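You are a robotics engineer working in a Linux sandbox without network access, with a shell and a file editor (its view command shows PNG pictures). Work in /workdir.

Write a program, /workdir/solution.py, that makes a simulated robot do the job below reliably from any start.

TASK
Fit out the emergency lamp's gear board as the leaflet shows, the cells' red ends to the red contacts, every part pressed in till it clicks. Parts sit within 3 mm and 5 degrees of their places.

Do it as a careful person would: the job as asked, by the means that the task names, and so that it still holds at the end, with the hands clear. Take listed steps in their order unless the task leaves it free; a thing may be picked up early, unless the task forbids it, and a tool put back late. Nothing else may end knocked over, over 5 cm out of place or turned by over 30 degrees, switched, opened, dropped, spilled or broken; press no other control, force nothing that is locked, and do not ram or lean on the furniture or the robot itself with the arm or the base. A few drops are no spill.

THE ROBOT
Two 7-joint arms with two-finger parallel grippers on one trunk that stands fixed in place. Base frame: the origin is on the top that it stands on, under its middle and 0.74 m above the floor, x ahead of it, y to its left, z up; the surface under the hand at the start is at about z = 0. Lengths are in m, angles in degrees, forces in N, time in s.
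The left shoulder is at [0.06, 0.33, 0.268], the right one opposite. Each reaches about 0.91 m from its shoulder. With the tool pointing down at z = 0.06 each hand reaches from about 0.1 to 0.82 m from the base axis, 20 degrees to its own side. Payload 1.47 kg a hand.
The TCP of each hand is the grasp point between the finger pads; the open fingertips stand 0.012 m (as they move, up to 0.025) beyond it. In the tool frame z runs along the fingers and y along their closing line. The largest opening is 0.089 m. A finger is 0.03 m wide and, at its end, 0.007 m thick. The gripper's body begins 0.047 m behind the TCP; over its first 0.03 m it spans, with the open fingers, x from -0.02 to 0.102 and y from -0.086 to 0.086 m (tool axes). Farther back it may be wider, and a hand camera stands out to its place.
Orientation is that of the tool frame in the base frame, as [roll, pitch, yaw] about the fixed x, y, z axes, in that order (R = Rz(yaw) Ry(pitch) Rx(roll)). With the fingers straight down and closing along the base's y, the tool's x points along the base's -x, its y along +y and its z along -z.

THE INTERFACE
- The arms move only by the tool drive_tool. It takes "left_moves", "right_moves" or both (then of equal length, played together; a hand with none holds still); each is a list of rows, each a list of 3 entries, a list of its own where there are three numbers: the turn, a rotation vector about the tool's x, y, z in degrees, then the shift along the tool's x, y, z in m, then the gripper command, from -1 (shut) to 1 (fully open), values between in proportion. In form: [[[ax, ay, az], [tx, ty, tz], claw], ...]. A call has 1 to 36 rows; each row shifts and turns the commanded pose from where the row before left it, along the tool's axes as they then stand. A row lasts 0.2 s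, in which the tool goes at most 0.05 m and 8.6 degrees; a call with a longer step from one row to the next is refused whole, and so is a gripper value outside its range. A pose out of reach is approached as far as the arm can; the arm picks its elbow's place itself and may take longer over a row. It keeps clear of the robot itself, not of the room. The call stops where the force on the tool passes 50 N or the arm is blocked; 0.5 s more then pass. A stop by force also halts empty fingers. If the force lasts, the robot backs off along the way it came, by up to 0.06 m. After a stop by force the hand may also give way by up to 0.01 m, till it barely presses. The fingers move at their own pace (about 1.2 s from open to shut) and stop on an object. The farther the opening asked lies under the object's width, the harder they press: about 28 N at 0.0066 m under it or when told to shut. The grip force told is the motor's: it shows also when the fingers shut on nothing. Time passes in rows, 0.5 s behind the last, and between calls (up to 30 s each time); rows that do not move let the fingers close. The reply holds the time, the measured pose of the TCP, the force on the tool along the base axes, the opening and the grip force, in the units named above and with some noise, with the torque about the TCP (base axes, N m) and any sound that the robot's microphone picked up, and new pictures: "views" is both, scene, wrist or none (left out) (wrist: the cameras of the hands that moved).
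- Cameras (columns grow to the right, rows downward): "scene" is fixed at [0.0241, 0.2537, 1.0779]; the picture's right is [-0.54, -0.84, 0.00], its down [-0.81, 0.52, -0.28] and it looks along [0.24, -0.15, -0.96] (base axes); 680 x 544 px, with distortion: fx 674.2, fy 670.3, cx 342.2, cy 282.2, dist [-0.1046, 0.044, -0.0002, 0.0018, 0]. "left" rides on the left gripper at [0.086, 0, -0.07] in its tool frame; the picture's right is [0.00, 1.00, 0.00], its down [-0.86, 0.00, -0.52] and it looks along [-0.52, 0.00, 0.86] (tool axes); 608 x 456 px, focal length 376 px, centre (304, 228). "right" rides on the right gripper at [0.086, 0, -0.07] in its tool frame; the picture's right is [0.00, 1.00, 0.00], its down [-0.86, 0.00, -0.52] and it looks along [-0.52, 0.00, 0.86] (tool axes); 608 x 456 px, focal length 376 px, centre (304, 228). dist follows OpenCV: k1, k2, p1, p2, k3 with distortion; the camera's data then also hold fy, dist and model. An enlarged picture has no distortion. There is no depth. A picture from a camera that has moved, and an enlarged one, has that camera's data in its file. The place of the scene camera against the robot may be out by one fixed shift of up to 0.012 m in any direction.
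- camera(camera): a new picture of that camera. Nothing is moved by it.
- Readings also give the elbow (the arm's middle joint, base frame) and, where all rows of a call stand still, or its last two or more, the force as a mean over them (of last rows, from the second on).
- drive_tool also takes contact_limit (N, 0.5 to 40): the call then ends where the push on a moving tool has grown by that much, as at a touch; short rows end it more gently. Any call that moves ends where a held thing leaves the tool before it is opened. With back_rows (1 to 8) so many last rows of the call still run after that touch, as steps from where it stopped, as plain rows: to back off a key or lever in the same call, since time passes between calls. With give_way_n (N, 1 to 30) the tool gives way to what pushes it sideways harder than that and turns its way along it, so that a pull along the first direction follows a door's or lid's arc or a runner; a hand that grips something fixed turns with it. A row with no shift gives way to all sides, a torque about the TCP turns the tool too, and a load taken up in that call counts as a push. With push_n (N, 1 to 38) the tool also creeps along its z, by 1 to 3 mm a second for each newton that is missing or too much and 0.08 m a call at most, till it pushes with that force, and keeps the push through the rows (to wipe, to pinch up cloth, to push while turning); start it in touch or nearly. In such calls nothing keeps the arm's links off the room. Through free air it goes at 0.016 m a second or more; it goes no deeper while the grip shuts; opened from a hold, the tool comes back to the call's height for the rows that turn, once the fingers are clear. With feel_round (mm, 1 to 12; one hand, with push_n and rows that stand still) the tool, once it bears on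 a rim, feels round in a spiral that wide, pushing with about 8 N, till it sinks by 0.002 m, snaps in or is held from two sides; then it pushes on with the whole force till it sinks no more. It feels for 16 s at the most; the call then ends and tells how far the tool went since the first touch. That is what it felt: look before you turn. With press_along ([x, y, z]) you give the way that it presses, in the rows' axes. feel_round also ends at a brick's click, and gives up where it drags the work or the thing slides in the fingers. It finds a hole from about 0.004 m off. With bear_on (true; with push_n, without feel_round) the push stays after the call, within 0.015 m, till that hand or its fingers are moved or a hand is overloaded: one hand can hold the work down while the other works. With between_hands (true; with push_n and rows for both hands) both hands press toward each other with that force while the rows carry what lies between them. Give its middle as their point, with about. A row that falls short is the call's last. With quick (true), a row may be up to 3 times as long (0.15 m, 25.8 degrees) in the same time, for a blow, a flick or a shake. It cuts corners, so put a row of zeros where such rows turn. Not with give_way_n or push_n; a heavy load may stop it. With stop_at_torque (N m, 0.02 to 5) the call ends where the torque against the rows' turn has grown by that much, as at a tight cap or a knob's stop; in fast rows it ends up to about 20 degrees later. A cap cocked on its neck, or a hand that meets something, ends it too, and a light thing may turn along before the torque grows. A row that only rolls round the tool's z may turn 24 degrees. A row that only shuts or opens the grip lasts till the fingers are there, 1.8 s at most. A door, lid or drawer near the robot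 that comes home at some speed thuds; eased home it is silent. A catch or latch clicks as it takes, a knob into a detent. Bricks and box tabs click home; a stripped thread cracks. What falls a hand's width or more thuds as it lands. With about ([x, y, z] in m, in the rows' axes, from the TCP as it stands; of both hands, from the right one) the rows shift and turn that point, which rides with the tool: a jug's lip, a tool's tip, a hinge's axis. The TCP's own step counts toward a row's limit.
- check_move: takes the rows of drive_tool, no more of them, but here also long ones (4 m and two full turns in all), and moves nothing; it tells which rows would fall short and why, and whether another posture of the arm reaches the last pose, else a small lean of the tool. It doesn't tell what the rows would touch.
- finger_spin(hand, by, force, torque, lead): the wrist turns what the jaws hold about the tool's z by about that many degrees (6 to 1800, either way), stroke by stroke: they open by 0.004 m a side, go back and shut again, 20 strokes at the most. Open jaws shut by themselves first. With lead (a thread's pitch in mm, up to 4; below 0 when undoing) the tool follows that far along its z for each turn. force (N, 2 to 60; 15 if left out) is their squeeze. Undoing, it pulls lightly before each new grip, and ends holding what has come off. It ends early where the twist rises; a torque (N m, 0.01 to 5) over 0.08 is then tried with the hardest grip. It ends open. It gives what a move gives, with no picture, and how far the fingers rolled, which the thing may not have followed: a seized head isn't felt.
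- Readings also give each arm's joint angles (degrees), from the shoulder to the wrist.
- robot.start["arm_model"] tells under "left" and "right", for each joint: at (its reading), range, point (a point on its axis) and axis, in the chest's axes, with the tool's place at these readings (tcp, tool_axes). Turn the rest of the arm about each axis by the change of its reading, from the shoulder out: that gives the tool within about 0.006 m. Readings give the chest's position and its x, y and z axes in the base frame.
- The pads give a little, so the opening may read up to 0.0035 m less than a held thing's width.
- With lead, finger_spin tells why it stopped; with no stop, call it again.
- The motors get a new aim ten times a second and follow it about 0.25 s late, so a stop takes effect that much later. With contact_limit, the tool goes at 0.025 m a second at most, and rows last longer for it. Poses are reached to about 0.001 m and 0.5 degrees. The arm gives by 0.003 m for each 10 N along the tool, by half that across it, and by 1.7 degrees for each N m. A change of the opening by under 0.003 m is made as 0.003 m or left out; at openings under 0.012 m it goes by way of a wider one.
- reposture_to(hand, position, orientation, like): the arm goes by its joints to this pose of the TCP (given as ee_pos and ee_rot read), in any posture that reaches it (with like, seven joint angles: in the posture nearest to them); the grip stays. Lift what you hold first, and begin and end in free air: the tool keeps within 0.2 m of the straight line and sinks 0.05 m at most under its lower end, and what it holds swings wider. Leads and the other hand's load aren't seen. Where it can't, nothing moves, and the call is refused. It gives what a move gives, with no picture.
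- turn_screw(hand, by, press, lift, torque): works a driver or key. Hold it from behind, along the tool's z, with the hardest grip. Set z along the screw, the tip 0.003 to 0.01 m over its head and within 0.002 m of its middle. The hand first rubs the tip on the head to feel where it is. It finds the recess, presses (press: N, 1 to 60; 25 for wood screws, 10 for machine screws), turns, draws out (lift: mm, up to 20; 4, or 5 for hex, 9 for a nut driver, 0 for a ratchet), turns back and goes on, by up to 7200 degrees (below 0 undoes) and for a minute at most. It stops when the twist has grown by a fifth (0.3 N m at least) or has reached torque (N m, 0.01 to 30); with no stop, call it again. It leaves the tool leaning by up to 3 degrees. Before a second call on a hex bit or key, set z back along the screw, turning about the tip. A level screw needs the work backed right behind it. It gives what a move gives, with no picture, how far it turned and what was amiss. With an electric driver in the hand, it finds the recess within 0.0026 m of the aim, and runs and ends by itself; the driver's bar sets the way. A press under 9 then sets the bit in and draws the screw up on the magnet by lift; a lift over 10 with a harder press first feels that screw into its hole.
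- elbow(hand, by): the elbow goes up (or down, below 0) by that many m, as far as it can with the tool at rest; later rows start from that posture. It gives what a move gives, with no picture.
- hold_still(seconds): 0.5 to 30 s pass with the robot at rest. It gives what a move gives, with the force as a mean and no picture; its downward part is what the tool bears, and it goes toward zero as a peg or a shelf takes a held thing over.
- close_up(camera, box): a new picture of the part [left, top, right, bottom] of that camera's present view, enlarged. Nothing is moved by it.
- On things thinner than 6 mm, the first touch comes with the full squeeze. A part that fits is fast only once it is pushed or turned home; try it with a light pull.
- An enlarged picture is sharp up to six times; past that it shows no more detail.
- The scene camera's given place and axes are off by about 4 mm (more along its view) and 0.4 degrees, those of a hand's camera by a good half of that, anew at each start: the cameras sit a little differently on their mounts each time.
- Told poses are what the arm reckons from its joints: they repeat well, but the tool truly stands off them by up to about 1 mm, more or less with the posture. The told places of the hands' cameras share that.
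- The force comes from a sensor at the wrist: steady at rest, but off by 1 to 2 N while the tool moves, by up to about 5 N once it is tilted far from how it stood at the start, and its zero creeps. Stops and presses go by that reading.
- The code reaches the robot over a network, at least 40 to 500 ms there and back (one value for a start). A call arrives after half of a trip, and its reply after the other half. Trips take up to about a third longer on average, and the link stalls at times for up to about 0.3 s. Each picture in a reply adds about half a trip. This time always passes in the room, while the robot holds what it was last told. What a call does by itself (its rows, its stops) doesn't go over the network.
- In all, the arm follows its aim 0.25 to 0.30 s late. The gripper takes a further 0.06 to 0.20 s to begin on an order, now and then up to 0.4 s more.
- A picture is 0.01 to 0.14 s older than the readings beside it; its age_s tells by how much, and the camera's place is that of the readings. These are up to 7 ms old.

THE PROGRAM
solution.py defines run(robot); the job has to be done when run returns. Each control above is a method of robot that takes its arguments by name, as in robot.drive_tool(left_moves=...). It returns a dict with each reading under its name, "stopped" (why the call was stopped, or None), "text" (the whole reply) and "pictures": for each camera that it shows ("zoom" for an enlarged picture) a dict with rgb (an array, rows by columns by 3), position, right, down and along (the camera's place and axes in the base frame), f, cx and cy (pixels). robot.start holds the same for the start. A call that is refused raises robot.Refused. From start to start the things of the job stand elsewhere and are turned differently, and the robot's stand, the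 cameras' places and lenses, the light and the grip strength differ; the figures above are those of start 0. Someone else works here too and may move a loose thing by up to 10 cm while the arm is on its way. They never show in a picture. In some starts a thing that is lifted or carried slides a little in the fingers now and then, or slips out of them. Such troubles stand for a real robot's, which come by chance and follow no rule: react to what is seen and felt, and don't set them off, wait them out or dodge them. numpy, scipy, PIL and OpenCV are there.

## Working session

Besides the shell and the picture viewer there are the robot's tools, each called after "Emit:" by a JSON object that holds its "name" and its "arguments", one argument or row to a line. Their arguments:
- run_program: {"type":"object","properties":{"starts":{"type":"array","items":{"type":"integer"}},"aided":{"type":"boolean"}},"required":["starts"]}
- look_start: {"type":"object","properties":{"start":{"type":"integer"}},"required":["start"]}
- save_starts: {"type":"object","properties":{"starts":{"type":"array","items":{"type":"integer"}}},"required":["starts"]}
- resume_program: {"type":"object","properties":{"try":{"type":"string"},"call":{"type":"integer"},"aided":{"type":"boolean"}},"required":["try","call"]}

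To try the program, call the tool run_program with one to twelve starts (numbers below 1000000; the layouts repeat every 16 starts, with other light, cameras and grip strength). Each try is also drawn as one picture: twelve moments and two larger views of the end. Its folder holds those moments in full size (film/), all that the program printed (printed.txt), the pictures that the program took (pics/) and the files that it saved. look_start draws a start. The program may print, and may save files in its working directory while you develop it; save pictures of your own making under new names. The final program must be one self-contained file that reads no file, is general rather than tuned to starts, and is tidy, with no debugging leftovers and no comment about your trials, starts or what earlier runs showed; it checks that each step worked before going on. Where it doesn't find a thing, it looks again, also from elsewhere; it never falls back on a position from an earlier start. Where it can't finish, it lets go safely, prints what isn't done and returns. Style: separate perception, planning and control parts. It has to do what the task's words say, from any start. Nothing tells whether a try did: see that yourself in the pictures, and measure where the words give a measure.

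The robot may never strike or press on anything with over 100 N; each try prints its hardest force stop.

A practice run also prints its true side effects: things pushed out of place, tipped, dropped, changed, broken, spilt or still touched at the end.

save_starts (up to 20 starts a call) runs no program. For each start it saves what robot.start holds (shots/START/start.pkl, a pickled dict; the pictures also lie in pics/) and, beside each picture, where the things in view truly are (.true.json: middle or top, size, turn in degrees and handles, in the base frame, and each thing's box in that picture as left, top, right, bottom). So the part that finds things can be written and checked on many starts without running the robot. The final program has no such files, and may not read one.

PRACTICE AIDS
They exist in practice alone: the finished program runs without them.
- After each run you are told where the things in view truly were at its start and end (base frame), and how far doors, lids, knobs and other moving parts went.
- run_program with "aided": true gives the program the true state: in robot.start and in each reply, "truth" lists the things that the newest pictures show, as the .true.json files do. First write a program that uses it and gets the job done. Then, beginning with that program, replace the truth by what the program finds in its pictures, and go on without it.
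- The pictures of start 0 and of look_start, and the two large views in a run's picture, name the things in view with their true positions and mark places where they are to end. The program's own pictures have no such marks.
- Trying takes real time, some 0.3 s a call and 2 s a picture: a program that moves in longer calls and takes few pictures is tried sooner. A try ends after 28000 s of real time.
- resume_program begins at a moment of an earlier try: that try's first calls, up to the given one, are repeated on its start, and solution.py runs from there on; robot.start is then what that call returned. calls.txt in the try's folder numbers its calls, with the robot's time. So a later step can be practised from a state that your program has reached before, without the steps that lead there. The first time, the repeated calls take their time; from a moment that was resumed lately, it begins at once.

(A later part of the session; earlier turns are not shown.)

```bash
cd /workdir && cat src/20_product.py
```

```text
# =============================================================================
# The product: the parts, the board, and the leaflet's steps
# =============================================================================

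COLOURS = {
    "purple": (135, 80, 180), "red": (205, 45, 40), "orange": (230, 120, 40), "yellow": (225, 180, 35),
    "blue": (40, 85, 175), "mint": (95, 190, 110), "green": (35, 100, 50),
    "white": (200, 198, 185), "grey": (160, 160, 152), "black": (40, 40, 42),
}
# How far a drop in brightness, besides a change of tint, tells that a piece of this colour ends.
DARKENING = {"white": 0.06, "grey": 0.4, "black": -0.15}
TRAY_COLOUR = "blue"

# Measures of the product, in millimetres.
PRINT, BOARD_TOP, POST_TOP = 0.05, 11.0, 33.8
CELLS_X, CELL_ROWS, POSTS_Y, BUTTON_X = -75, (31, -31, 0), (-55, 55), 97

UPRIGHT, ON_SIDE, ON_END, UPSIDE_DOWN = np.eye(4), turn("x", np.pi / 2), turn("y", np.pi / 2), turn("x", np.pi)


class Shape:
    """A rigid thing made of convex pieces, with samples of its edges and its coloured faces."""

    def __init__(self, solids, spacing=1.5 * MM):
        self.solids = solids
        self.bodies = [solid for solid in solids if not solid.is_print]
        self.corners = np.vstack([solid.corners for solid in self.bodies])
        self.size = np.ptp(self.corners, axis=0)
        self.radius = norm(self.corners).max()

        edges = [solid.edges(spacing) for solid in solids]
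        self.edges = np.vstack(edges)
        self.edge_outward = unit(unit(self.edges[:, 2:]).sum(1))
        self.edge_owner = np.repeat(np.arange(len(solids)), [len(rows) for rows in edges])
        self.edge_colours = np.array([solid.colour for solid in solids])[self.edge_owner]
        self.edge_breadths = np.array([solid.breadth for solid in solids])[self.edge_owner]
        self.edge_shades = unit([COLOURS[colour] for colour in self.edge_colours])
        self.edge_darkenings = np.array([DARKENING.get(colour, 0.0) for colour in self.edge_colours])

        spots = [self._open_spots(solid, 2 * spacing) for solid in solids]
        self.spots, self.spot_area = np.vstack(spots), (2 * spacing) ** 2
        self.spot_colours = np.repeat([solid.colour for solid in solids], [len(rows) for rows in spots])

    def _open_spots(self, solid, spacing):
        """Spots of a piece that no other piece covers; fine print has none."""
        spots = solid.spots(spacing)
        if solid.is_print and solid.breadth < 6 * MM:
            return spots[:0]
        for other in self.solids:
            if other is not solid:
                spots = spots[other.distance(spots[:, 0] + 1.1 * MM * solid.is_print * spots[:, 1]) > 0.7 * MM]
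        return spots

    def distance(self, points):
        return np.min([solid.distance(points) for solid in self.bodies], 0)


@dataclass(eq=False)
class Kind:
    """A sort of part. Its frame lies in its middle, with z up as it sits on the board."""
    name: str
    shape: Shape
    seeds: tuple                     # the colours by which it is first noticed
    rests: tuple = (UPRIGHT, ON_SIDE, ON_END, UPSIDE_DOWN)
    alike: np.ndarray = field(default_factory=lambda: turn("z", circle(2)))  # turns that leave it looking the same
    round_about: int = None          # the axis of a round part
    grip_height: float = 10 * MM     # of the fingertips over its bottom
    lead_in: float = 6 * MM          # how high over its seat it may first meet the board
    guided_from: float = 2.8 * MM    # from this height down it can only go home


def plug_in(name, size, colour, prints, seeds, foot_colour=None):
    """A body on a narrower plug foot; the prints are given with the top at height zero."""
    length, width, height = size
    body = block(0, 0, length, width, 6 - height / 2, height / 2, colour, bevel=0.55)
    foot = block(0, 0, length - 4, width - 4, -height / 2, 6.5 - height / 2, foot_colour or colour, bevel=0.5)
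    return Kind(name, Shape([body, foot] + [solid.moved(shift(z=height / 2 * MM)) for solid in prints]), seeds)


def disc(x, z, diameter, colour):
    return turned(x, 0, [(z - PRINT, diameter), (z + PRINT, diameter)], colour, facets=12)


def fuse(name, length, colour):
    ends = [block(side * (length / 2 - 5), 0, 3.1, 4.1, 0, PRINT, "grey") for side in (-1, 1)]
    return plug_in(name, (length, 14, 23), colour, ends + [block(0, 0, length - 13, 1.2, 0, PRINT, "grey")], (colour,))


def terminal_block(name, poles):
    places = (np.arange(poles) - (poles - 1) / 2) * 7.5
    screws = [disc(x, 0, 5.35, "grey") for x in places]
    holes = [block(x, side * 8, 4, 2 * PRINT, -11.4, -6.4, "black") for x in places for side in (-1, 1)]
    return plug_in(f"{name} terminal block", (8 * poles, 16, 22), "mint", screws + holes, ("mint",))


CELL = Kind("cell",
            Shape([turned(0, 0, [(-32.5, 16.6), (-31.8, 18), (21, 18)], "purple").moved(ON_END),
                   turned(0, 0, [(21, 18), (31, 18), (31.7, 16.6)], "red").moved(ON_END)]),
            ("purple", "red"), rests=(UPRIGHT,), alike=turn("x", np.array([0, -12, 12]) * DEG), round_about=0,
            grip_height=4 * MM, lead_in=14 * MM, guided_from=8.5 * MM)
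CLAMP_BAR = Kind("clamp bar",
                 Shape([block(0, 0, 128, 16, -4.5, 4.5, "orange")]
                       + [disc(x, z, 7.1, "black") for x in POSTS_Y for z in (-4.5, 4.5)], spacing=2 * MM),
                 ("orange",), rests=(UPRIGHT, ON_SIDE), grip_height=2.5 * MM, lead_in=9.5 * MM, guided_from=5 * MM)
CHARGER = plug_in("charger module", (52, 24, 30), "black",
                  [block(x, 0, 1.8, 18.1, 0, PRINT, "grey") for x in range(-20, 21, 4)], ("black",))
RELAY = plug_in("relay", (20, 17, 30), "blue", [block(0, 0, 11.2, 8.2, 0, PRINT, "grey")],
                ("grey", "blue", "black"), foot_colour="black")
MAINS_FUSE, BATTERY_FUSE = fuse("mains fuse", 32, "red"), fuse("battery fuse", 22, "yellow")
BUTTON_CAP = Kind("button cap",
                  Shape([turned(0, 0, [(-7, 16), (5.3, 16), (6.8, 13)], "white"), disc(0, -7, 7, "black")]),
                  ("white",), rests=(UPRIGHT, ON_SIDE, UPSIDE_DOWN), alike=turn("z", circle(12)), round_about=2,
                  grip_height=3 * MM, lead_in=8 * MM, guided_from=4.5 * MM)
NARROW_BLOCK, MEDIUM_BLOCK, WIDE_BLOCK = terminal_block("narrow", 2), terminal_block("medium", 3), terminal_block("wide", 4)
KINDS = (CELL, CLAMP_BAR, CHARGER, RELAY, MAINS_FUSE, BATTERY_FUSE, BUTTON_CAP, MEDIUM_BLOCK, WIDE_BLOCK, NARROW_BLOCK)


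@dataclass(eq=False)
class Seat:
    """A part's place in the board's frame, whose x runs from the cells toward the test button."""
    kind: Kind
    x: float
    y: float
    bottom: float = BOARD_TOP
    heading: float = 0.0
    socket: str = None

    @property
    def pose(self):
        height = self.bottom * MM + self.kind.shape.size[2] / 2
        return shift(self.x * MM, self.y * MM, height) @ turn("z", self.heading)


# The leaflet's steps in their order. A cell's red end is its +x end, and so it meets the red contact.
SEATS = [Seat(CELL, CELLS_X, y, bottom=15) for y in CELL_ROWS] + [
    Seat(CLAMP_BAR, CELLS_X, 0, bottom=POST_TOP, heading=np.pi / 2),
    Seat(CHARGER, 12, 43, socket="white"),
    Seat(RELAY, 66, 43, socket="white"),
    Seat(RELAY, 102, 43, socket="white"),
    Seat(MAINS_FUSE, 0, 0, socket="red"),
    Seat(BATTERY_FUSE, 50, 0, socket="yellow"),
    Seat(BUTTON_CAP, BUTTON_X, 0, bottom=17),
    Seat(MEDIUM_BLOCK, 2, -43, socket="white"),
    Seat(WIDE_BLOCK, 51, -43, socket="white"),
    Seat(NARROW_BLOCK, 97, -43, socket="white"),
]


def board_solids():
    """The bare board: plate, circuit board, sockets, cell contacts and clips, posts, and the button."""
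    solids = [block(0, 0, 244, 136, 1.2, 9.4, "white", bevel=1), block(0, 0, 236, 128, 9.4, BOARD_TOP, "green")]
    for seat in SEATS:
        if seat.socket:
            length, width = seat.kind.shape.size[:2] / MM + 3
            solids.append(block(seat.x, seat.y, length, width, BOARD_TOP, 17.1, seat.socket))
    for y in CELL_ROWS:
        solids += [block(CELLS_X + side * 35.4, y, 3.7, 12, BOARD_TOP, 29, colour)
                   for side, colour in ((1, "red"), (-1, "black"))]
        for x in (CELLS_X - 20, CELLS_X + 20):
            solids.append(block(x, y, 5.9, 24.6, BOARD_TOP, 15.2, "black"))
            solids += [block(x, y + side * 10.9, 5.9, 2.8, 15.2, 24.2, "black") for side in (-1, 1)]
    for y in POSTS_Y:
        solids.append(turned(CELLS_X, y, [(BOARD_TOP, 11.2), (POST_TOP, 11.2)], "white", facets=16))
        solids.append(turned(CELLS_X, y, [(POST_TOP, 6.3), (41.7, 6.3), (42.9, 3.9)], "white", facets=12))
    solids.append(block(BUTTON_X, 0, 11.8, 11.8, BOARD_TOP, 16.8, "black"))
    solids.append(turned(BUTTON_X, 0, [(16.8, 6.2), (24, 6.2), (25, 4.2)], "white", facets=12))
    return solids


BOARD = Kind("gear board", Shape(board_solids(), spacing=2.5 * MM), ("yellow",), rests=(UPRIGHT,))

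# The leaflet leans back on its prop; its frame lies at the middle of its front edge.
LEAFLET_HALF_WIDTH = 0.21
LEAFLET = Solid([[x, side * LEAFLET_HALF_WIDTH, z]
                 for x, z in ((0, 0), (0.193, 0), (0.193, 0.265), (0.13, 0.265)) for side in (-1, 1)])
```

```bash
cd /workdir && cat src/30_perception.py
```

```text
# =============================================================================
# Perception: pictures, fitting shapes to them, and finding things
# =============================================================================

def colour_masks(image):
    """For each named colour, the pixels that may show it."""
    hue, saturation, value = np.moveaxis(cv2.cvtColor(image / 255, cv2.COLOR_RGB2HSV), -1, 0)

    def tinted(low, high, least):
        return ((hue - low) % 360 < high - low) & (saturation > least) & (value > 0.06)

    green, blue = tinted(100, 180, 0.22), tinted(195, 242, 0.35)
    level = np.median(value[green | blue]) if (green | blue).any() else np.median(value)
    neutral = saturation < 0.27
    return {
        "purple": tinted(243, 310, 0.22), "red": tinted(-28, 15, 0.38), "orange": tinted(15, 35, 0.45),
        "yellow": tinted(35, 64, 0.42), "green": green, "blue": blue, "mint": tinted(100, 140, 0.25),
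        "white": neutral & (value > 1.15 * level), "grey": neutral & (value > 0.5 * level),
        "black": neutral | (value < 0.3 * level),
    }


class View:
    """A picture, the pose of its camera, and which of its pixels are blocked from sight."""

    def __init__(self, picture, correction=np.eye(4)):
        axes = np.transpose([picture[axis] for axis in ("right", "down", "along")])
        self.pose = make_pose(Rotation.from_matrix(axes), picture["position"]) @ correction
        self.eye = place_of(self.pose)
        self.focal, self.centre = picture["f"], np.array([picture["cx"], picture["cy"]]) - 0.5
        self.image = cv2.GaussianBlur(picture["rgb"].astype(np.float32), (0, 0), 0.7)
        self.masks = colour_masks(self.image)
        self.free = np.ones(self.image.shape[:2], bool)

    def depth(self, points):
        return (points - self.eye) @ self.pose[:3, 2]

    def project(self, points):
        local = (points - self.eye) @ self.pose[:3, :3]
        return self.centre + self.focal * local[..., :2] / np.maximum(local[..., 2:], 0.005)

    def on_level(self, pixels, height):
        """Where the rays of these pixels meet a level plane."""
        rays = (pixels - self.centre) / self.focal @ self.pose[:3, :2].T + self.pose[:3, 2]
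        return self.eye + rays * ((height - self.eye[2]) / np.minimum(rays[..., 2], -0.01))[..., None]

    def read(self, mask, pixels):
        """The mask's value at the pixels; outside the picture it is false."""
        limit = np.array(mask.shape[::-1]) - 1
        inside = ((pixels > 1) & (pixels < limit - 1)).all(-1)
        index = np.rint(np.clip(pixels, 0, limit)).astype(int)
        return mask[index[..., 1], index[..., 0]] & inside

    def shows(self, points):
        return self.read(self.free, self.project(points))

    def outline(self, solids, pose, margin=2):
        """The pixels that the solids cover."""
        mask = np.zeros(self.free.shape, np.uint8)
        for solid in solids:
            corners = apply(pose, solid.corners)
            if self.depth(corners).min() > 0.005:
                cv2.fillConvexPoly(mask, cv2.convexHull(np.rint(self.project(corners)).astype(np.int32)), 1)
        return cv2.dilate(mask, np.ones((2 * margin + 1,) * 2, np.uint8)) > 0

    def block_where(self, hidden):
        """Blocks the pixels whose point just over the table is hidden, as the given function tells."""
        height, width = self.free.shape
        grid = np.stack(np.meshgrid(np.arange(1.5, width, 4), np.arange(1.5, height, 4)), -1)
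        mask = hidden(self.eye, self.on_level(grid, 0.015).reshape(-1, 3)).reshape(grid.shape[:2])
        self.free &= cv2.resize(mask.astype(np.uint8), (width, height), interpolation=cv2.INTER_NEAREST) == 0


@dataclass(eq=False)
class Thing:
    """Something of a known kind at a pose; trust tells how well pictures bore it out, from 0 to 1."""
    kind: Kind
    pose: np.ndarray
    trust: float = 0.0

    @property
    def place(self):
        return place_of(self.pose)

    def distance(self, points):
        return self.kind.shape.distance(apply(inverse(self.pose), points))


def on_silhouette(edges, eye):
    """Which edge samples lie between a face turned to the eye and one turned away."""
    sight = eye[..., None, :] - edges[:, 0]
    return ((sight * edges[:, 2]).sum(-1) > 0) != ((sight * edges[:, 3]).sum(-1) > 0)


def visible_edges(view, shape, pose, others):
    """Indices of the shape's edge samples that should show as a change of colour."""
    eye = apply(inverse(pose), view.eye)
    index = np.flatnonzero(on_silhouette(shape.edges, eye) & view.shows(apply(pose, shape.edges[:, 0])))
    points, owner = shape.edges[index, 0], shape.edge_owner[index]
    beside = points + 0.6 * MM * shape.edge_outward[index]
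    colours = np.array([solid.colour for solid in shape.solids])[owner]
    hidden = np.zeros(len(index), bool)
    for k, solid in enumerate(shape.solids):
        if not solid.ground:
            hidden |= (owner != k) & solid.hides(eye, points, inset=0.2 * MM)
            alike = (owner != k) & (colours == solid.colour) & (k > 0 or len(shape.solids) < 20)
            hidden[alike] |= solid.hides(eye, eye + 2 * (beside[alike] - eye))
    for other in others:
        into = inverse(other.pose)
        for solid in other.kind.shape.solids[:2]:
            hidden |= solid.hides(apply(into, view.eye), apply(into @ pose, points), inset=-0.8 * MM)
    return index[~hidden]


def find_edges(view, shape, pose, index, reach):
    """Searches across each edge sample, so many metres either way, for where its piece's colour ends.

    Gives the points, the outward directions in the picture, the pixels found and which of them are sound.
    """
    edges, owner = shape.edges[index], shape.edge_owner[index]
    points = apply(pose, edges[:, 0])
    pixels = view.project(points)
    along = unit(view.project(apply(pose, edges[:, 0] + 1e-4 * edges[:, 1])) - pixels)
    outward = view.project(apply(pose, edges[:, 0] + 1e-4 * shape.edge_outward[index])) - pixels
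    across = along[:, ::-1] * [-1, 1]
    across *= np.sign((across * outward).sum(-1))[:, None]

    span = max(reach * view.focal / np.median(view.depth(points)), 2.0)
    offsets = np.arange(-np.ceil(span) - 1.5, np.ceil(span) + 1.6, 0.5)
    line = pixels[:, None] + offsets[:, None] * across[:, None]
    profile = sum(cv2.remap(view.image, (line + side * along[:, None]).astype(np.float32), None, cv2.INTER_LINEAR,
                            borderMode=cv2.BORDER_REPLICATE) for side in (-1, 0, 1)) / 3

    shade, darkening = shape.shades[owner, None], shape.darkenings[owner, None]
    brightness = (profile * shade).sum(-1)
    level = 130 * norm(profile - brightness[..., None] * shade) / (norm(profile) + 35) - darkening * brightness

    rise = maximum_filter1d(level[:, 3:] - level[:, :-3], 5)[:, 1:-1]
    offsets = (offsets[3:] + offsets[:-3])[1:-1] / 2
    change = norm(profile[:, 3:] - profile[:, :-3])
    peaks = (change[:, 1:-1] >= change[:, 2:]) & (change[:, 1:-1] >= change[:, :-2])
    rise = peaks * (rise + change[:, 1:-1] * np.where(shape.blends_in[owner, None], 0.7, 0.1 * (rise > 0)))
    rows, best = np.arange(len(index)), np.argmax(rise * np.exp(-0.5 * (offsets / (0.8 * span)) ** 2), 1)
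    before, peak, after = (change[rows, best + k] for k in range(3))
    fine = np.clip(0.25 * (before - after) / np.minimum(before - 2 * peak + after, -1e-6), -0.5, 0.5)
    found = pixels + (offsets[best] + fine)[:, None] * across
    return points, across, found, (rise[rows, best] > 4) & view.read(view.free, found)


def edge_misfit(view, shape, pose, index, reach):
    """For each edge sample: how far off the picture's edge lies, the doubt in that, and its rate with the pose."""
    points, across, found, sound = find_edges(view, shape, pose, index, reach)
    pixel = view.depth(points) / view.focal
    misfit = np.where(sound, ((found - view.project(points)) * across).sum(-1) * pixel, np.inf)
    sideways = across @ view.pose[:3, :2].T
    normal = sideways - (((points - view.eye) * sideways).sum(-1) / view.depth(points))[:, None] * view.pose[:3, 2]
    faces = shape.edges[index, 2:]
    sight = unit(apply(inverse(pose), view.eye) - shape.edges[index, 0])
    sliver = ((faces * sight[:, None]).sum(-1) * (norm(faces) > 2.5 * MM)).max(1).clip(min=0)
    doubt = np.hypot(0.4 * pixel, 0.12 * MM) + 0.6 * sliver * (sliver < 1 * MM + 2 * pixel)
    return misfit, doubt, np.c_[normal, np.cross(points - place_of(pose), normal)]


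def agreement(view, thing, others=()):
    """The share of the thing's edges that the picture bears out."""
    shape = thing.kind.shape
    index = visible_edges(view, shape, thing.pose, others)
    if len(index) < 10:
        return 0.0
    misfit, doubt, _ = edge_misfit(view, shape, thing.pose, index, 1 * MM)
    borne_out = np.abs(misfit) < 3 * doubt
    may_blend_in = shape.blends_in[shape.edge_owner[index]]
    return borne_out.sum() / max((borne_out | ~may_blend_in).sum(), 20)


def fit(views, thing, leeway, reach, others=(), axes=np.eye(3)):
    """The thing with its pose fitted to the edges in the views.

    Leeway is the doubt in the given pose, along and about the axes; reach is how far edges are sought at first.
    """
    shape, pose, frame = thing.kind.shape, thing.pose.copy(), np.kron(np.eye(2), axes)
    for stage, span in enumerate(np.geomspace(reach, 0.7 * MM, 7)):
        if stage % 3 == 0:
            seen = [(view, visible_edges(view, shape, pose, others)) for view in views]
        rows = [edge_misfit(view, shape, pose, index, span) for view, index in seen if len(index)]
        if not rows:
            break
        misfit, doubt, rate = (np.concatenate(column) for column in zip(*rows))
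        misfit, doubt, rate = (column[np.isfinite(misfit)] for column in (misfit, doubt, rate @ frame))
        drift = np.r_[place_of(pose) - thing.place,
                      Rotation.from_matrix(pose[:3, :3] @ thing.pose[:3, :3].T).as_rotvec()] @ frame
        step = np.zeros(6)
        for _ in range(4):
            scale = np.maximum(doubt, 0.25 * span)
            weight = 1 / (scale ** 2 + (misfit - rate @ step) ** 2) / 8
            hold = 1 / (np.square(leeway) + (drift + step) ** 2 / 6)
            step = np.linalg.solve(rate.T * weight @ rate + np.diag(hold), rate.T * weight @ misfit - hold * drift)
        step = frame @ step
        pose = make_pose(Rotation.from_rotvec(step[3:]) * Rotation.from_matrix(pose[:3, :3]), place_of(pose) + step[:3])
    fitted = Thing(thing.kind, pose)
    fitted.trust = agreement(views[-1], fitted, others)
    return fitted


def leeway(sideways, upward, tilt, spin):
    return np.array([sideways * MM, sideways * MM, upward * MM, tilt * DEG, tilt * DEG, spin * DEG])


def facing_areas(view, spots, poses):
    """For each pose and spot, the cosine under which the view sees it; zero if turned away."""
    sight = unit(apply(inverse(poses), view.eye)[:, None] - spots[:, 0])
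    return np.maximum((sight * spots[:, 1]).sum(-1), 0)


def colour_match(view, kind, poses, masks):
    """For each pose: how far the picture has the kind's colours inside its outline, and others round it."""
    shape = kind.shape
    every = max(len(shape.spots) // 800, 1)
    spots, colours = shape.spots[::every], shape.spot_colours[::every]
    pixels = view.project(apply(poses, spots[:, 0]))
    facing = facing_areas(view, spots, poses)
    areas = facing * view.read(view.free, pixels)
    score, total = 0.0, 1e-9
    for colour in set(colours) & set(masks):
        own = colours == colour
        area = areas[:, own].sum(1) + 1e-9
        score += (areas[:, own] * view.read(masks[colour], pixels[:, own])).sum(1) / np.sqrt(area)
        total += np.sqrt(area)
    score *= np.minimum(areas.sum(1) / facing.sum(1) / 0.6, 1) / total
    body = shape.solids[0].colour
    if body == "blue" or kind is BOARD:
        return score
    index = np.flatnonzero(shape.edge_owner == 0)[::3]
    edges = shape.edges[index]
    ring = view.project(apply(poses, edges[:, 0] + 3 * MM * shape.edge_outward[index]))
    counted = on_silhouette(edges, apply(inverse(poses), view.eye)) & view.read(view.free, ring)
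    return score * (1 - (counted & view.read(masks[body], ring)).sum(1) / np.maximum(counted.sum(1), 1))


def guess_poses(view, kind, rest, colour, centre, area, floor):
    """Poses at all headings that put the kind's patch of this colour on a blob of about its size."""
    shape = kind.shape
    count = 72 if kind is BOARD else 24
    poses = turn("z", np.arange(count) * 2 * np.pi / count) @ rest
    poses[:, :3, 3] = view.on_level(centre, floor + shape.size[2] / 2)
    poses[:, 2, 3] = floor - apply(rest, shape.corners)[:, 2].min()
    spots = shape.spots[[name == colour or (name, colour) == ("grey", "black") for name in shape.spot_colours]]
    facing = facing_areas(view, spots, poses) + 1e-9
    middle = (apply(poses, spots[:, 0]) * facing[..., None]).sum(1) / facing.sum(1)[:, None]
    poses[:, :3, 3] += view.on_level(np.tile(centre, (count, 1)), middle[:, 2]) - middle
    ratio = area * (view.depth(middle) / view.focal) ** 2 / (facing.sum(1) * shape.spot_area)
    return poses[(ratio > 0.35) & (ratio < 3.5)]


def best_guess(view, kind, poses, masks):
    """The pose that matches the colours best, improved by a short random search."""
    random = np.random.default_rng(0)
    scores = colour_match(view, kind, poses, masks)
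    for spread in (1.0, 0.6, 0.3):
        if scores.max() < 0.3:
            break
        best = poses[scores.argmax()]
        x, y, spin = random.normal(size=(3, 40)) * spread * [[4 * MM], [4 * MM], [min(3 * MM / kind.shape.radius, 0.15)]]
        poses = shift(best[0, 3] + x, best[1, 3] + y) @ turn("z", spin) @ shift(-best[0, 3], -best[1, 3]) @ best
        poses[0] = best
        scores = colour_match(view, kind, poses, masks)
    return poses[scores.argmax()], scores.max()


def detect(view, kinds, floor_at, others=(), wanted=lambda place: True):
    """The things of these kinds in a view, apart from the others that are known to be there."""
    unexplained, found = view.free.copy(), []
    for other in others:
        unexplained &= ~view.outline(other.kind.shape.solids[2 * (other.kind is BOARD):], other.pose)
    for _ in range(2):
        candidates = []
        masks = {colour: mask & unexplained for colour, mask in view.masks.items()}
        for colour in {colour for kind in kinds for colour in kind.seeds}:
            closed = cv2.morphologyEx(masks[colour].astype(np.uint8), cv2.MORPH_CLOSE, np.ones((3, 3), np.uint8))
            _, _, stats, centres = cv2.connectedComponentsWithStats(closed)
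            for area, centre in zip(stats[1:, cv2.CC_STAT_AREA], centres[1:]):
                place = view.on_level(centre, 0.015)
                if area >= 20 and wanted(place):
                    for kind in kinds:
                        if colour in kind.seeds:
                            candidates += explain_blob(view, kind, colour, centre, area, floor_at(place), masks, others)
        known = len(found)
        for thing in sorted(candidates, key=lambda thing: -thing.trust):
            if all(other.distance(thing.place) > 3 * MM for other in found):
                found.append(thing)
                unexplained &= ~view.outline(thing.kind.shape.solids, thing.pose)
        if not any(thing.kind is CELL for thing in found[known:]):
            break
        kinds = (CELL,)
    return found


def explain_blob(view, kind, colour, centre, area, floor, masks, others):
    """The ways in which a thing of this kind, resting on any of its sides, accounts for a blob."""
    things = []
    for rest in kind.rests:
        poses = guess_poses(view, kind, rest, colour, centre, area, floor)
        pose, match = best_guess(view, kind, poses, masks) if len(poses) else (None, 0)
        if match > 0.5:
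            thing = fit([view], Thing(kind, pose), leeway(5, 3, 2, 10), 3 * MM, others)
            thing.trust *= colour_match(view, kind, thing.pose[None], masks)[0] * (1 if rest is kind.rests[0] else 0.9)
            if thing.trust > 0.35:
                things.append(thing)
            if thing.trust > 0.75:
                break
    return things
```

```bash
cd /workdir && cat src/40_robot.py && cat dev/plib.py && cat dev/t4.py && cat dev/truths.py
```

```text
# =============================================================================
# Planning: the arms, the room, and the ways through it
# =============================================================================

SIDES = ("left", "right")
POINTING_DOWN = turn("x", np.pi)
UPPER_ARM = np.array([0.0525, 0.0, 0.293])
FOREARM = np.array([-0.0775, 0.0, 0.3425])
WRIST = np.array([-0.076, 0.0, 0.2473])
CAMERA_MOUNT = shift(0.086, 0.0, -0.07) @ turn("y", -31.1 * DEG) @ turn("z", 90 * DEG)

# Capsules round the right arm's links as (link, one end, other end, radius); link 7 is the tool.
LINK_CAPSULES = [
    (0, (0, 0, -0.268), (0, 0, -0.06), 0.048),
    (0, (0, 0, -0.31), (0, 0, -0.31), 0.082),
    (1, (0, -0.008, 0), (0, 0.03, 0), 0.050),
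    (2, (0, 0.075, 0), (0, 0.075, 0.09), 0.048),
    (2, (0, 0.06, 0.11), (0, 0, 0.16), 0.046),
    (3, (0, 0, 0.19), (0.0525, 0, 0.293), 0.048),
    (4, (0, -0.07, 0), (-0.0775, -0.06, 0.07), 0.047),
    (4, (-0.0775, -0.03, 0.08), (-0.0775, 0, 0.16), 0.044),
    (5, (0, -0.01, -0.15), (0, -0.07, -0.09), 0.040),
    (5, (0, -0.07, -0.05), (0, -0.06, 0), 0.040),
    (6, (0, -0.02, 0), (-0.076, 0, 0), 0.042),
    (6, (-0.076, 0, -0.02), (-0.076, 0, 0.08), 0.044),
    (7, (0, -0.012, -0.115), (0, 0.012, -0.115), 0.042),
    (7, (0, -0.025, -0.075), (0, 0.025, -0.075), 0.028),
    (7, (0.045, 0, -0.10), (0.086, 0, -0.075), 0.021),
]
TRUNK_CAPSULES = [
    ((0, 0, 0.01), (0, 0, 0.06), 0.052),
    ((0.045, 0, 0.095), (-0.08, 0, 0.095), 0.032),
    ((0, 0, 0.10), (-0.20, 0, 0.80), 0.028),
]
TRUNK_BALLS = np.vstack([capsule_balls(*capsule) for capsule in TRUNK_CAPSULES])


def tip_reach(opening):
    """How far the fingertips stand beyond the TCP; they swing forward as they shut."""
    return np.sqrt(0.055 ** 2 - (opening / 2 - 0.009) ** 2) - 0.030


def finger_solids(opening):
    """The fingers in the tool frame: plate, backing, knuckle and link of each."""
    tip, inner = tip_reach(opening) / MM, opening / 2 / MM
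    return [block(0, side * (inner + (near + far) / 2), width, far - near, tip - top, tip - bottom)
            for side in (-1, 1)
            for width, near, far, bottom, top in ((31, 0, 7, 0, 38), (17, 7, 13, 8, 38), (29, 2, 19, 38, 70),
                                                  (18, 19, 48, 48, 85))]


def finger_balls(opening):
    tip, inner = tip_reach(opening), opening / 2
    return np.array([[0, side * (inner + out), tip - up, radius] for side in (-1, 1)
                     for out, up, radius in ((0.003, 0.014, 0.016), (0.008, 0.038, 0.017), (0.020, 0.068, 0.023))])


def hand_pose(position, heading, lean=0.0):
    """A tool pointing down, its camera on the heading's side; a positive lean lifts the camera."""
    return shift(*position) @ turn("z", heading) @ POINTING_DOWN @ turn("y", lean)


class Chain:
    """Kinematics and outline of one arm. The left arm mirrors the right one."""

    def __init__(self, side, start):
        model = start["arm_model"][side]
        self.mirror = np.sign(model["axis"][0][2])
        self.signs = np.array([self.mirror, 1] * 3 + [self.mirror])
        self.shoulder = np.add(model["point"][0], start["chest position"])
        self.limits = np.array(model["range"]) * DEG
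        balls = [(link, ball * [1, self.mirror, 1, 1])
                 for link, *capsule in LINK_CAPSULES for ball in capsule_balls(*capsule)]
        self.ball_links = np.array([link for link, _ in balls])
        self.link_balls = np.array([ball for _, ball in balls])

    def frames(self, joints):
        """The frames of the foot, the six links and the tool, for one posture or many."""
        a = np.moveaxis(np.asarray(joints) * self.signs, -1, 0)
        steps = [turn("z", a[0]), turn("y", a[1]), turn("z", a[2]), shift(*UPPER_ARM) @ turn("y", a[3]),
                 shift(*FOREARM) @ turn("z", a[4]), turn("y", a[5]), shift(*WRIST) @ turn("z", a[6] + np.pi)]
        foot = np.broadcast_to(shift(*self.shoulder), steps[0].shape)
        return np.stack(list(itertools.accumulate(steps, np.matmul, initial=foot)), -3)

    def tool(self, joints):
        return self.frames(joints)[..., 7, :, :]

    def balls(self, joints, extra):
        """Centres, radii and link numbers of the outline, with extra balls given in the tool frame."""
        balls, links = np.vstack([self.link_balls, extra]), np.r_[self.ball_links, np.full(len(extra), 7)]
        frames = self.frames(joints)[..., links, :3, :]
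        return np.einsum("...kij,kj->...ki", frames[..., :3], balls[:, :3]) + frames[..., 3], balls[:, 3], links

    def postures(self, pose, margin=7 * DEG):
        """The elbow-up postures that reach a pose, sampled along the last joint."""
        a7 = np.arange(-174, 175, 2) * DEG
        wrist = pose @ turn("z", -np.pi - a7) @ shift(*-WRIST)
        span = place_of(wrist) - self.shoulder
        upper, fore = norm(UPPER_ARM), norm(FOREARM)
        bend = (norm(span) ** 2 - upper ** 2 - fore ** 2) / (2 * upper * fore)
        a4 = (np.arccos(np.clip(bend, -1, 1)) + np.arctan2(UPPER_ARM[0], UPPER_ARM[2])
              - np.arctan2(FOREARM[0], FOREARM[2]))
        from_elbow = apply(turn("y", -a4), UPPER_ARM) + FOREARM
        from_wrist = np.einsum("nji,nj->ni", wrist[:, :3, :3], span)
        square = from_elbow[:, 0] ** 2 - from_wrist[:, 1] ** 2
        across = np.sign(from_elbow[:, 0]) * np.sqrt(np.maximum(square, 0))
        found = []
        for reach in (across, -across):
            a6 = wrap(np.arctan2(reach, from_elbow[:, 2]) - np.arctan2(from_wrist[:, 0], from_wrist[:, 2]))
            a5 = wrap(np.arctan2(0, from_elbow[:, 0]) - np.arctan2(from_wrist[:, 1], reach))
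            rest = wrist @ turn("y", -a6) @ turn("z", -a5) @ turn("y", -a4)
            for way in (1, -1):
                a1 = np.arctan2(way * rest[:, 1, 2], way * rest[:, 0, 2])
                a2 = way * np.arccos(np.clip(rest[:, 2, 2], -1, 1))
                a3 = np.arctan2(way * rest[:, 2, 1], -way * rest[:, 2, 0])
                joints = np.stack([a1, a2, a3, a4, a5, a6, a7], 1) * self.signs
                found.append(joints[(np.abs(bend) < 0.98) & (square > 0)])
        joints = np.vstack(found)
        margins = np.where(np.arange(7) == 3, margin / 4, margin)
        within = ((joints > self.limits[:, 0] + margins) & (joints < self.limits[:, 1] - margins)).all(1)
        return joints[within & (np.abs(joints[:, [2, 4]]) < 110 * DEG).all(1)]


import pickle,time,sys,json
sys.path.insert(0,'/workdir/dev')
from sol import *
np.set_printoptions(precision=4,suppress=True,linewidth=200)
def tool_of(r,h): return make_pose(Rotation.from_euler('xyz',r[h+'_ee_rot'],degrees=True),r[h+'_ee_pos'])
def mkview(r,h,corr=np.eye(4),key=None):
    p=r['pictures'][key] if key else list(r['pictures'].values())[0]
    v=View(p,corr); v.rgb=p['rgb']; v.tool=tool_of(r,h); v.truth=r.get('truth')
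    v.free&=~v.outline(finger_solids(r[h+'_gripper_width']),v.tool,int(max(2,1.5*MM*v.focal/0.11)) if corr[0,3]==0 else 2)
    return v
def load(name,corr=None):
    return [(i,t,mkview(r,h,corr[h] if corr else np.eye(4))) for i,(t,h,r) in enumerate(pickle.load(open('/workdir/data/'+name,'rb'))) if r.get('pictures')]
def overlay(v,things,sc=1.5,others=(),label=True):
    im=v.rgb[:,:,::-1].copy(); im[~v.free]=im[~v.free]//2+np.uint8([40,0,40])
    im=cv2.resize(im,None,fx=sc,fy=sc,interpolation=cv2.INTER_CUBIC)
    for t in things:
        idx=visible_edges(v,t.kind.shape,t.pose,others)
        if len(idx):
            m,d,_=edge_misfit(v,t.kind.shape,t.pose,idx,1*MM)
            for u,ok in zip((v.project(apply(t.pose,t.kind.shape.edges[idx,0]))+0.5)*sc-0.5,abs(m)<3*d):
                cv2.circle(im,(int(u[0]*16),int(u[1]*16)),12,(0,255,255) if ok else (255,0,255),-1,cv2.LINE_AA,4)
        u=v.project(t.place)*sc
        if label: cv2.putText(im,f'{t.kind.name[:8]} {t.trust:.2f}',(int(u[0])+10,int(u[1])-10),0,0.45,(255,255,255),1)
    return im
def sheet(ims,cols,name='a'):
    ims=list(ims)
    while len(ims)%cols: ims.append(ims[0]*0)
    cv2.imwrite(f'/workdir/pics/{name}.png',np.vstack([np.hstack(ims[i:i+cols]) for i in range(0,len(ims),cols)]))
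def desc(t): return f"{t.kind.name[:14]:14s} {(t.place*1000).round(1)} yaw {heading_of(t.pose)/DEG:.1f} tilt {tilt_of(t.pose)/DEG:.1f} trust {t.trust:.2f}"
from plib import *
V=[(i,t,v) for i,t,v in load('tray6.pkl') if v.focal<400]
ims=[]
for i,t,v in V:
    t0=time.time()
    B=detect(v,(BOARD,),lambda p:0.0) if t=='board' else []
    t1=time.time()
    F=detect(v,KINDS,lambda p:0.002,B)
    print(i,t,round(t1-t0,2),round(time.time()-t1,2))
    for f in B+F: print('   ',desc(f))
    ims.append(overlay(v,B+F,1))
sheet(ims[1:],3)
import json,glob,numpy as np
def truth(s):
    T=[]
    for cam in ('scene','left','right'):
        d=json.load(open(f'/workdir/shots/{s}/pics/000_{cam}.true.json'))
        for t in (d if isinstance(d,list) else d['things']):
            if not any(u['name']==t['name'] and np.linalg.norm(np.subtract(u['centre'],t['centre']))<0.004 for u in T): T.append(t)
    return T
if __name__=='__main__':
    for s in range(16):
        T=truth(s); o=[]
        for t in T:
            n={'gear board':'B','battery cell':'c','cell clamp bar':'bar','test button cap':'cap','component tray':'T','cell rack':'R'}.get(t['name'])
            if n: o.append(f"{n}({t['centre'][0]:.2f},{t['centre'][1]:.2f},{t['yaw']:.0f}{',t%d'%t['tilt'] if t['tilt'] else ''})")
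        print(s,len(T),' '.join(o))
```

View /workdir/start0/pics/000_scene.png

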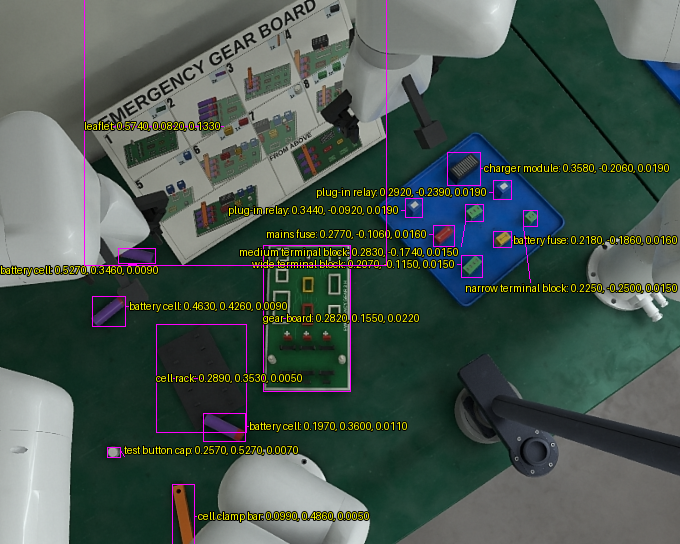

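```bash
cd /workdir && cat dev/xlib.py && cat dev/calib.py && cat solution.py && python3 dev/truths.py && ls runs
```

```text
import numpy as np, os, pickle, time
from scipy.spatial.transform import Rotation as Rot
np.set_printoptions(precision=4,suppress=True,linewidth=200)
def pose(r, h):
    return np.array(r[h+'_ee_pos']), Rot.from_euler('xyz', r[h+'_ee_rot'], degrees=True)
def down(yaw, pitch=0, roll=0):
    return Rot.from_euler('z',yaw,degrees=True)*Rot.from_euler('xyz', [180+roll, pitch, 180], degrees=True)
def rows_to(p0, R0, p1, R1, claw, step=0.04, astep=8):
    rv = (R0.inv()*R1).as_rotvec()
    n = int(max(1, np.ceil(np.linalg.norm(p1-p0)/step), np.ceil(np.degrees(np.linalg.norm(rv))/astep)))
    rows=[]; R=R0
    for i in range(n):
        rows.append([np.degrees(rv/n).tolist(), R.inv().apply((p1-p0)/n).tolist(), claw])
        R = R*Rot.from_rotvec(rv/n)
    return rows
class X:
    def __init__(s,robot):
        s.robot=robot; s.r=robot.start; s.log=[]; s.claw={'left':1,'right':1}
    def note(s,tag,r,h):
        s.log.append((tag,h,r))
        if h+'_ee_pos' in r:
            s.r=r
            print(tag,h,r['time_s'],r[h+'_ee_pos'],r[h+'_ee_rot'],'F',r[h+'_contact_force'],'w',r[h+'_gripper_width'],r[h+'_gripper_force'],'q',r[h+'_joint angles'],r['stopped'],{k:v for k,v in r.items() if not k.startswith(('left_','right_','chest','text','pictures','truth','time_s','stopped'))})
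        return r
    def go(s,h,p,R,claw=None,views='none',tag='go',step=0.04,extra=0,**kw):
        if claw is not None: s.claw[h]=claw
        p0,R0=pose(s.r,h)
        rows=rows_to(p0,R0,np.array(p,float),R,s.claw[h],step)+[[[0,0,0],[0,0,0],s.claw[h]]]*extra
        if views!='none': kw['views']=views
        return s.note(tag,s.robot.drive_tool(**{h+'_moves':rows},**kw),h)
    def grip(s,h,claw,n=1):
        s.claw[h]=claw
        return s.note('grip',s.robot.drive_tool(**{h+'_moves':[[[0,0,0],[0,0,0],claw]]*n}),h)
    def pic(s,h,tag='pic'):
        r=s.robot.camera(camera=h); s.log.append((tag,h,dict(s.r,pictures=r['pictures'],truth=r.get('truth')))); return r['pictures'][h]
    def zoom(s,h,box,tag='zoom'):
        r=s.robot.close_up(camera=h,box=[int(b) for b in box]); s.log.append((tag,h,dict(s.r,pictures=r['pictures'],truth=r.get('truth')))); return r['pictures']['zoom']
    def zoom_at(s,h,pic,P,half,tag='zoom'):
        d=np.array(P)-pic['position']; u=pic['cx']+pic['f']*(d@pic['right'])/(d@pic['along']); v=pic['cy']+pic['f']*(d@pic['down'])/(d@pic['along'])
        H,W=pic['rgb'].shape[:2]; hw=half*pic['f']/(d@pic['along']); hh=hw*H/W
        u=np.clip(u,hw,W-hw); v=np.clip(v,hh,H-hh)
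        return s.zoom(h,[u-hw,v-hh,u+hw,v+hh],tag)
    def save(s,name):
        pickle.dump(s.log,open('/workdir/data/'+name,'wb'))
def aim(target,R,dist):
    """TCP position that puts target on the camera axis at dist"""
    return np.array(target)-R.apply(np.array([0.086,0,-0.07])+dist*np.array([-0.517,0,0.856]))
def rz(a):
    a=np.asarray(a,float); c,s=np.cos(a),np.sin(a); o=np.zeros_like(a); return np.stack([c,-s,o,s,c,o,o,o,o+1],-1).reshape(a.shape+(3,3))
def ry(a):
    a=np.asarray(a,float); c,s=np.cos(a),np.sin(a); o=np.zeros_like(a); return np.stack([c,o,s,o,o+1,o,-s,o,c],-1).reshape(a.shape+(3,3))
U=np.array([0.0525,0,0.293]); F=np.array([-0.0775,0,0.3425]); Wv=np.array([-0.076,0,0.2469])
LIM=np.radians([[-175.0, 175.0], [-116.0, 118.0], [-175.0, 175.0], [-3.0, 181.0], [-175.0, 175.0], [-95.0, 178.0], [-175.0, 175.0]])
def wrap(a): return (a+np.pi)%(2*np.pi)-np.pi
def SH(h): return np.array([0.06,0.33 if h=='left' else -0.33,0.268])
def SG(h): s=-1 if h=='left' else 1; return np.array([s,1,s,1,s,1,s])
def fk(h,qdeg):
    t=np.radians(qdeg)*SG(h)
    R3=rz(t[0])@ry(t[1])@rz(t[2]); R4=R3@ry(t[3]); R6=R4@rz(t[4])@ry(t[5])
    return SH(h)+R3@U+R4@F+R6@Wv, R6@rz(t[6]+np.pi), SH(h)+R3@U
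def ik(h,p,R):
    t7=np.radians(np.arange(-174,175,1.0))
    R6=R@rz(-np.pi-t7); d=p-R6@Wv-SH(h)
    lu,lf=np.linalg.norm(U),np.linalg.norm(F)
    c=((d**2).sum(1)-lu**2-lf**2)/(2*lu*lf)
    t4=np.arccos(np.clip(c,-1,1))+np.arctan2(U[0],U[2])-np.arctan2(F[0],F[2])
    v=ry(-t4)@U+F; d6=np.einsum('nji,nj->ni',R6,d)
    m2=v[:,0]**2-d6[:,1]**2; ok=(abs(c)<1)&(m2>0); out=[]
    for s in (1,-1):
        m=s*np.sqrt(np.maximum(m2,0))
        t6=wrap(np.arctan2(m,v[:,2])-np.arctan2(d6[:,0],d6[:,2])); t5=wrap(np.arctan2(0,v[:,0])-np.arctan2(d6[:,1],m))
        R3=R6@np.swapaxes(ry(t4)@rz(t5)@ry(t6),1,2)
        for b in (1,-1):
            t2=b*np.arccos(np.clip(R3[:,2,2],-1,1)); t1=np.arctan2(b*R3[:,1,2],b*R3[:,0,2]); t3=np.arctan2(b*R3[:,2,1],-b*R3[:,2,0])
            out.append((np.stack([t1,t2,t3,t4,t5,t6,t7],1)*SG(h))[ok])
    q=np.vstack(out)
    return np.degrees(q[((q>LIM[:,0]+0.03)&(q<LIM[:,1]-0.03)).all(1)])
def best(h,p,R):
    q=ik(h,np.array(p,float),R.as_matrix())
    return q[np.argmin(abs(q[:,2])*0.3+abs(q[:,4]))]
def rep(x,h,p,R,tag='rep'):
    q=best(h,p,R); t0=x.r['time_s']; q0=np.array(x.r[h+'_joint angles'])
    try:
        r=x.robot.reposture_to(hand=h,position=[float(v) for v in p],orientation=R.as_euler('xyz',degrees=True).tolist(),like=q.tolist())
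    except x.robot.Refused as e:
        print('REFUSED',h,p,q.round(),e); return None
    print('  want',np.array(p),q.round(1),'dq',abs(q-q0).max().round(),'dt',round(r['time_s']-t0,1))
    return x.note(tag,r,h)
from plib import *
def bbox(s): return np.stack([s.corners.min(0),s.corners.max(0)])
def calibrate(make,par,free,views,pose0,spans=(3,2,1.5,1,1,0.8,0.7),groups=None,he0=None,vprior=(0.4,0.1),fit_f=False,spacing=1.5*MM,verbose=True):
    """views: list of View made without correction; groups: index of the shot (same camera pose) per view"""
    groups=groups or list(range(len(views))); ng=max(groups)+1
    base=[v.pose.copy() for v in views]; f0=[v.focal for v in views]
    he=np.zeros(6) if he0 is None else he0.copy(); dv=np.zeros((ng,6)); pose=pose0.copy(); df=0.0; par=dict(par); p0=dict(par)
    for span in spans:
        solids=make(par); shape=Shape(solids,spacing)
        bb=np.array([bbox(s) for s in solids]); o=shape.edge_owner
        frac=(shape.edges[:,0]-bb[o,0])/np.maximum(bb[o,1]-bb[o,0],1e-9)
        dP=[]
        for n in free:
            q=dict(par); q[n]+=0.1; b2=(np.array([bbox(s) for s in make(q)])-bb)/0.1
            dP.append(b2[o,0]+frac*(b2[o,1]-b2[o,0]))
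        dP=np.array(dP).reshape(len(free),len(o),3)
        N=13+6*ng+len(free); A=[];b=[];s=[];own=[]
        for v,B,f,g in zip(views,base,f0,groups):
            v.pose=B@step_pose(he)@step_pose(dv[g]); v.eye=place_of(v.pose); v.focal=f*(1+df)
            idx=visible_edges(v,shape,pose,())
            if not len(idx): continue
            m,d,r=edge_misfit(v,shape,pose,idx,span*MM); ok=np.isfinite(m); idx,m,d,r=idx[ok],m[ok],d[ok],r[ok]
            P=apply(pose,shape.edges[idx,0]); n=r[:,:3]; R=v.pose[:3,:3]
            J=np.zeros((len(m),N)); J[:,:6]=r
            cam=-np.c_[n@R,np.cross(P-v.eye,n)@R]
            J[:,6:12]=cam; J[:,13+6*g:19+6*g]=cam
            J[:,12]=((n@R)[:,:2]*((P-v.eye)@R)[:,:2]).sum(1)
            J[:,13+6*ng:]=np.einsum('kni,ni->nk',dP[:,idx],n@pose[:3,:3])
            A.append(J);b.append(m);s.append(d);own.append(o[idx])
        A,b,s,own=np.vstack(A),np.concatenate(b),np.concatenate(s),np.concatenate(own)
        sig=np.r_[[0.02]*3,[0.1]*3,[2.5*MM if he0 is None else 0.01*MM]*3,[0.4*DEG if he0 is None else 0.002*DEG]*3,0.01 if fit_f else 1e-7,np.tile([vprior[0]*MM]*3+[vprior[1]*DEG]*3,ng),[3]*len(free)]
        cur=np.r_[np.zeros(6),he-(0 if he0 is None else he0),df,dv.ravel(),[par[n]-p0[n] for n in free]]
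        x=np.zeros(N)
        for _ in range(6):
            w=1/(np.maximum(s,0.2*span*MM)**2+(b-A@x)**2)/3
            H=A.T*w@A+np.diag(1/sig**2); x=np.linalg.solve(H,A.T*w@b-cur/sig**2)
        pose=make_pose(Rotation.from_rotvec(x[3:6])*Rotation.from_matrix(pose[:3,:3]),pose[:3,3]+x[:3])
        he+=x[6:12]; df+=x[12]; dv+=x[13:13+6*ng].reshape(ng,6)
        for n,d in zip(free,x[13+6*ng:]): par[n]+=d
        sd=np.sqrt(np.diag(np.linalg.inv(H)))
    res=b-A@x
    if verbose:
        print('med',np.median(abs(res))/MM,'n',len(b),'he',he[:3]/MM,he[3:]/DEG,'df',df,'dv rms',dv.std(0)[:3]/MM,dv.std(0)[3:]/DEG)
        print('pose',pose[:3,3]/MM,heading_of(pose)/DEG,tilt_of(pose)/DEG)
        print(' '.join(f'{n}={par[n]:.2f}({e:.2f})' for n,e in zip(free,sd[13+6*ng:])))
    return par,pose,he,shape
def shot_groups(views):
    g=[];k=-1;last=None
    for v in views:
        if last is None or norm(v.eye-last)>0.003: k+=1
        last=v.eye; g.append(k)
    return g
import sys; sys.path.insert(0,'/workdir/dev')
from xlib import *
import sol as S
def run(robot):
    x=X(robot); tr=robot.start['truth']; seen=[]
    def view(h,c,hd,lean,d,tag,zooms):
        ch=S.Chain(h,robot.start)
        P=S.hand_pose([0,0,0],hd*S.DEG,lean*S.DEG); C=P@S.CAMERA_MOUNT; P=S.shift(*(np.array(c)-C[:3,3]-d*C[:3,2]))@P
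        q=ch.postures(P)
        if not len(q): return print('none',tag,hd)
        b,r,l=ch.balls(q,S.finger_balls(0.089)); ok=((b[...,1]+r).max(1)<0.6)&((b[...,0]+r).max(1)<0.6)
        if not ok.any(): return print('wall',tag,hd)
        q=q[ok]; q=q[np.argmin(abs(q[:,[2,4]]).sum(1))]
        try: r=robot.reposture_to(hand=h,position=P[:3,3].tolist(),orientation=Rot.from_matrix(P[:3,:3]).as_euler('xyz',degrees=True).tolist(),like=np.degrees(q).tolist())
        except robot.Refused as e: return print('refused',tag,hd)
        x.r=r; pic=x.pic(h,tag)
        for n,p,half in zooms: x.zoom_at(h,pic,p,half,n+':z')
    T={}
    for t in tr: T.setdefault(t['name'],t)
    rack=T['cell rack']['centre']
    for hd,lean in ((-90,-15),(-20,0),(60,25)): view('left',rack,hd,lean,0.24,'rack',[('rack',rack,0.11)])
    rep(x,'left',[0.3,0.33,0.35],down(40))
    names=[n for n in T if any(k in n for k in ('charger','relay','fuse','terminal'))]
    tray=T['component tray']
    for k,lean in ((0,-12),(90,-12),(180,-12),(270,-12),(45,20)):
        view('right',tray['centre'],tray['yaw']+k,lean,0.23,'tray',[(n,T[n]['centre'],T[n]['size'][0]/2+0.022) for n in names])
    B=T['gear board']
    for k in (0,120,240): view('right',B['centre'],k+10,0,0.25,'board',[])
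    x.save('tray6.pkl')
0 16 B(0.28,0.15,-32) c(0.53,0.35,45) c(0.46,0.43,-81) c(0.20,0.36,-148,t5) bar(0.10,0.49,-109) cap(0.26,0.53,-151) R(0.29,0.35,-93)
1 16 B(0.16,0.10,86) c(0.42,0.41,-126) c(0.38,0.26,-4) c(0.38,0.05,84) bar(0.34,0.44,-151) cap(0.20,0.42,-56) R(0.26,0.32,-90)
2 16 B(0.21,0.07,135) c(0.43,0.07,-62) c(0.48,0.32,75,t166) c(0.46,0.20,133) bar(0.24,0.52,53) cap(0.31,0.41,15) R(0.32,0.31,-93) T(0.28,-0.28,-82)
3 16 B(0.28,-0.07,116) c(0.26,0.17,-24) c(0.13,0.23,-143) c(0.42,0.13,178) bar(0.33,0.25,-86) cap(0.07,0.07,157) R(0.30,0.17,-92)
4 16 B(0.34,0.06,-89) c(0.16,0.04,90) c(0.46,0.27,9) c(0.46,0.43,19) bar(0.27,0.38,-61) cap(0.15,0.31,6) T(0.28,-0.24,-102)
5 16 B(0.26,-0.06,82) c(0.42,0.02,80) c(0.48,0.31,162) c(0.21,0.14,-4,t4) bar(0.21,0.28,-59) cap(0.44,0.09,176)
6 16 B(0.33,0.12,-100) c(0.12,0.17,-150) c(0.27,0.39,-99,t7) c(0.39,0.52,129) bar(0.42,0.34,-171) cap(0.42,0.59,134) T(0.30,-0.20,-63) R(0.24,0.41,-72)
7 16 B(0.34,-0.03,-10) c(0.10,0.13,-141) c(0.32,0.33,3) c(0.16,0.22,45) bar(0.34,0.43,119) cap(0.17,0.02,148) R(0.31,0.17,-90)
8 16 B(0.28,0.04,-106) c(0.19,0.29,-132,t17) c(0.24,0.51,-26) c(0.09,0.11,-99) bar(0.47,0.39,-90) cap(0.42,0.14,15) R(0.33,0.26,-91)
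9 15 B(0.21,0.08,-172) c(0.43,0.00,-145) c(0.48,0.24,-66) bar(0.42,0.12,-51) T(0.30,-0.27,-124) R(0.31,0.27,-90)
10 16 B(0.20,-0.01,96) c(0.39,-0.08,91) c(0.47,0.13,113) c(0.33,0.08,127) bar(0.34,0.37,38) cap(0.24,0.29,-91) T(0.25,-0.31,-98)
11 16 B(0.17,-0.08,94) c(0.23,0.44,-1) c(0.36,0.41,-84) c(0.31,-0.01,-27) bar(0.43,0.29,-102) R(0.31,0.17,-90) T(0.29,-0.41,-76)
12 16 B(0.20,-0.06,64) c(0.41,-0.00,-177,t2) c(0.39,-0.10,-175) c(0.36,0.03,-23,t180) bar(0.36,0.36,-9) cap(0.12,0.26,3) T(0.30,-0.36,-83) R(0.32,0.15,-92)
13 16 B(0.30,0.04,103) c(0.37,0.34,79,t5) c(0.10,0.21,83) c(0.46,0.10,90) bar(0.36,0.42,90) cap(0.30,0.36,107) R(0.39,0.28,-102)
14 16 B(0.38,0.03,-96) c(0.47,0.23,-12) c(0.08,0.19,-67) c(0.18,0.02,-2) bar(0.47,0.34,-93) cap(0.31,0.43,9) T(0.33,-0.26,-92)
15 16 B(0.20,0.16,7) c(0.43,0.44,-81) c(0.30,0.30,3) c(0.36,0.58,26) bar(0.16,0.53,-106) cap(0.41,0.26,78) T(0.34,-0.12,-93)
002_start4
003_start4
004_start4
005_start4
006_start4
007_start4
009_start14
010_start14
011_start14
012_start14
013_start14
014_start14
015_start14
016_start6
```

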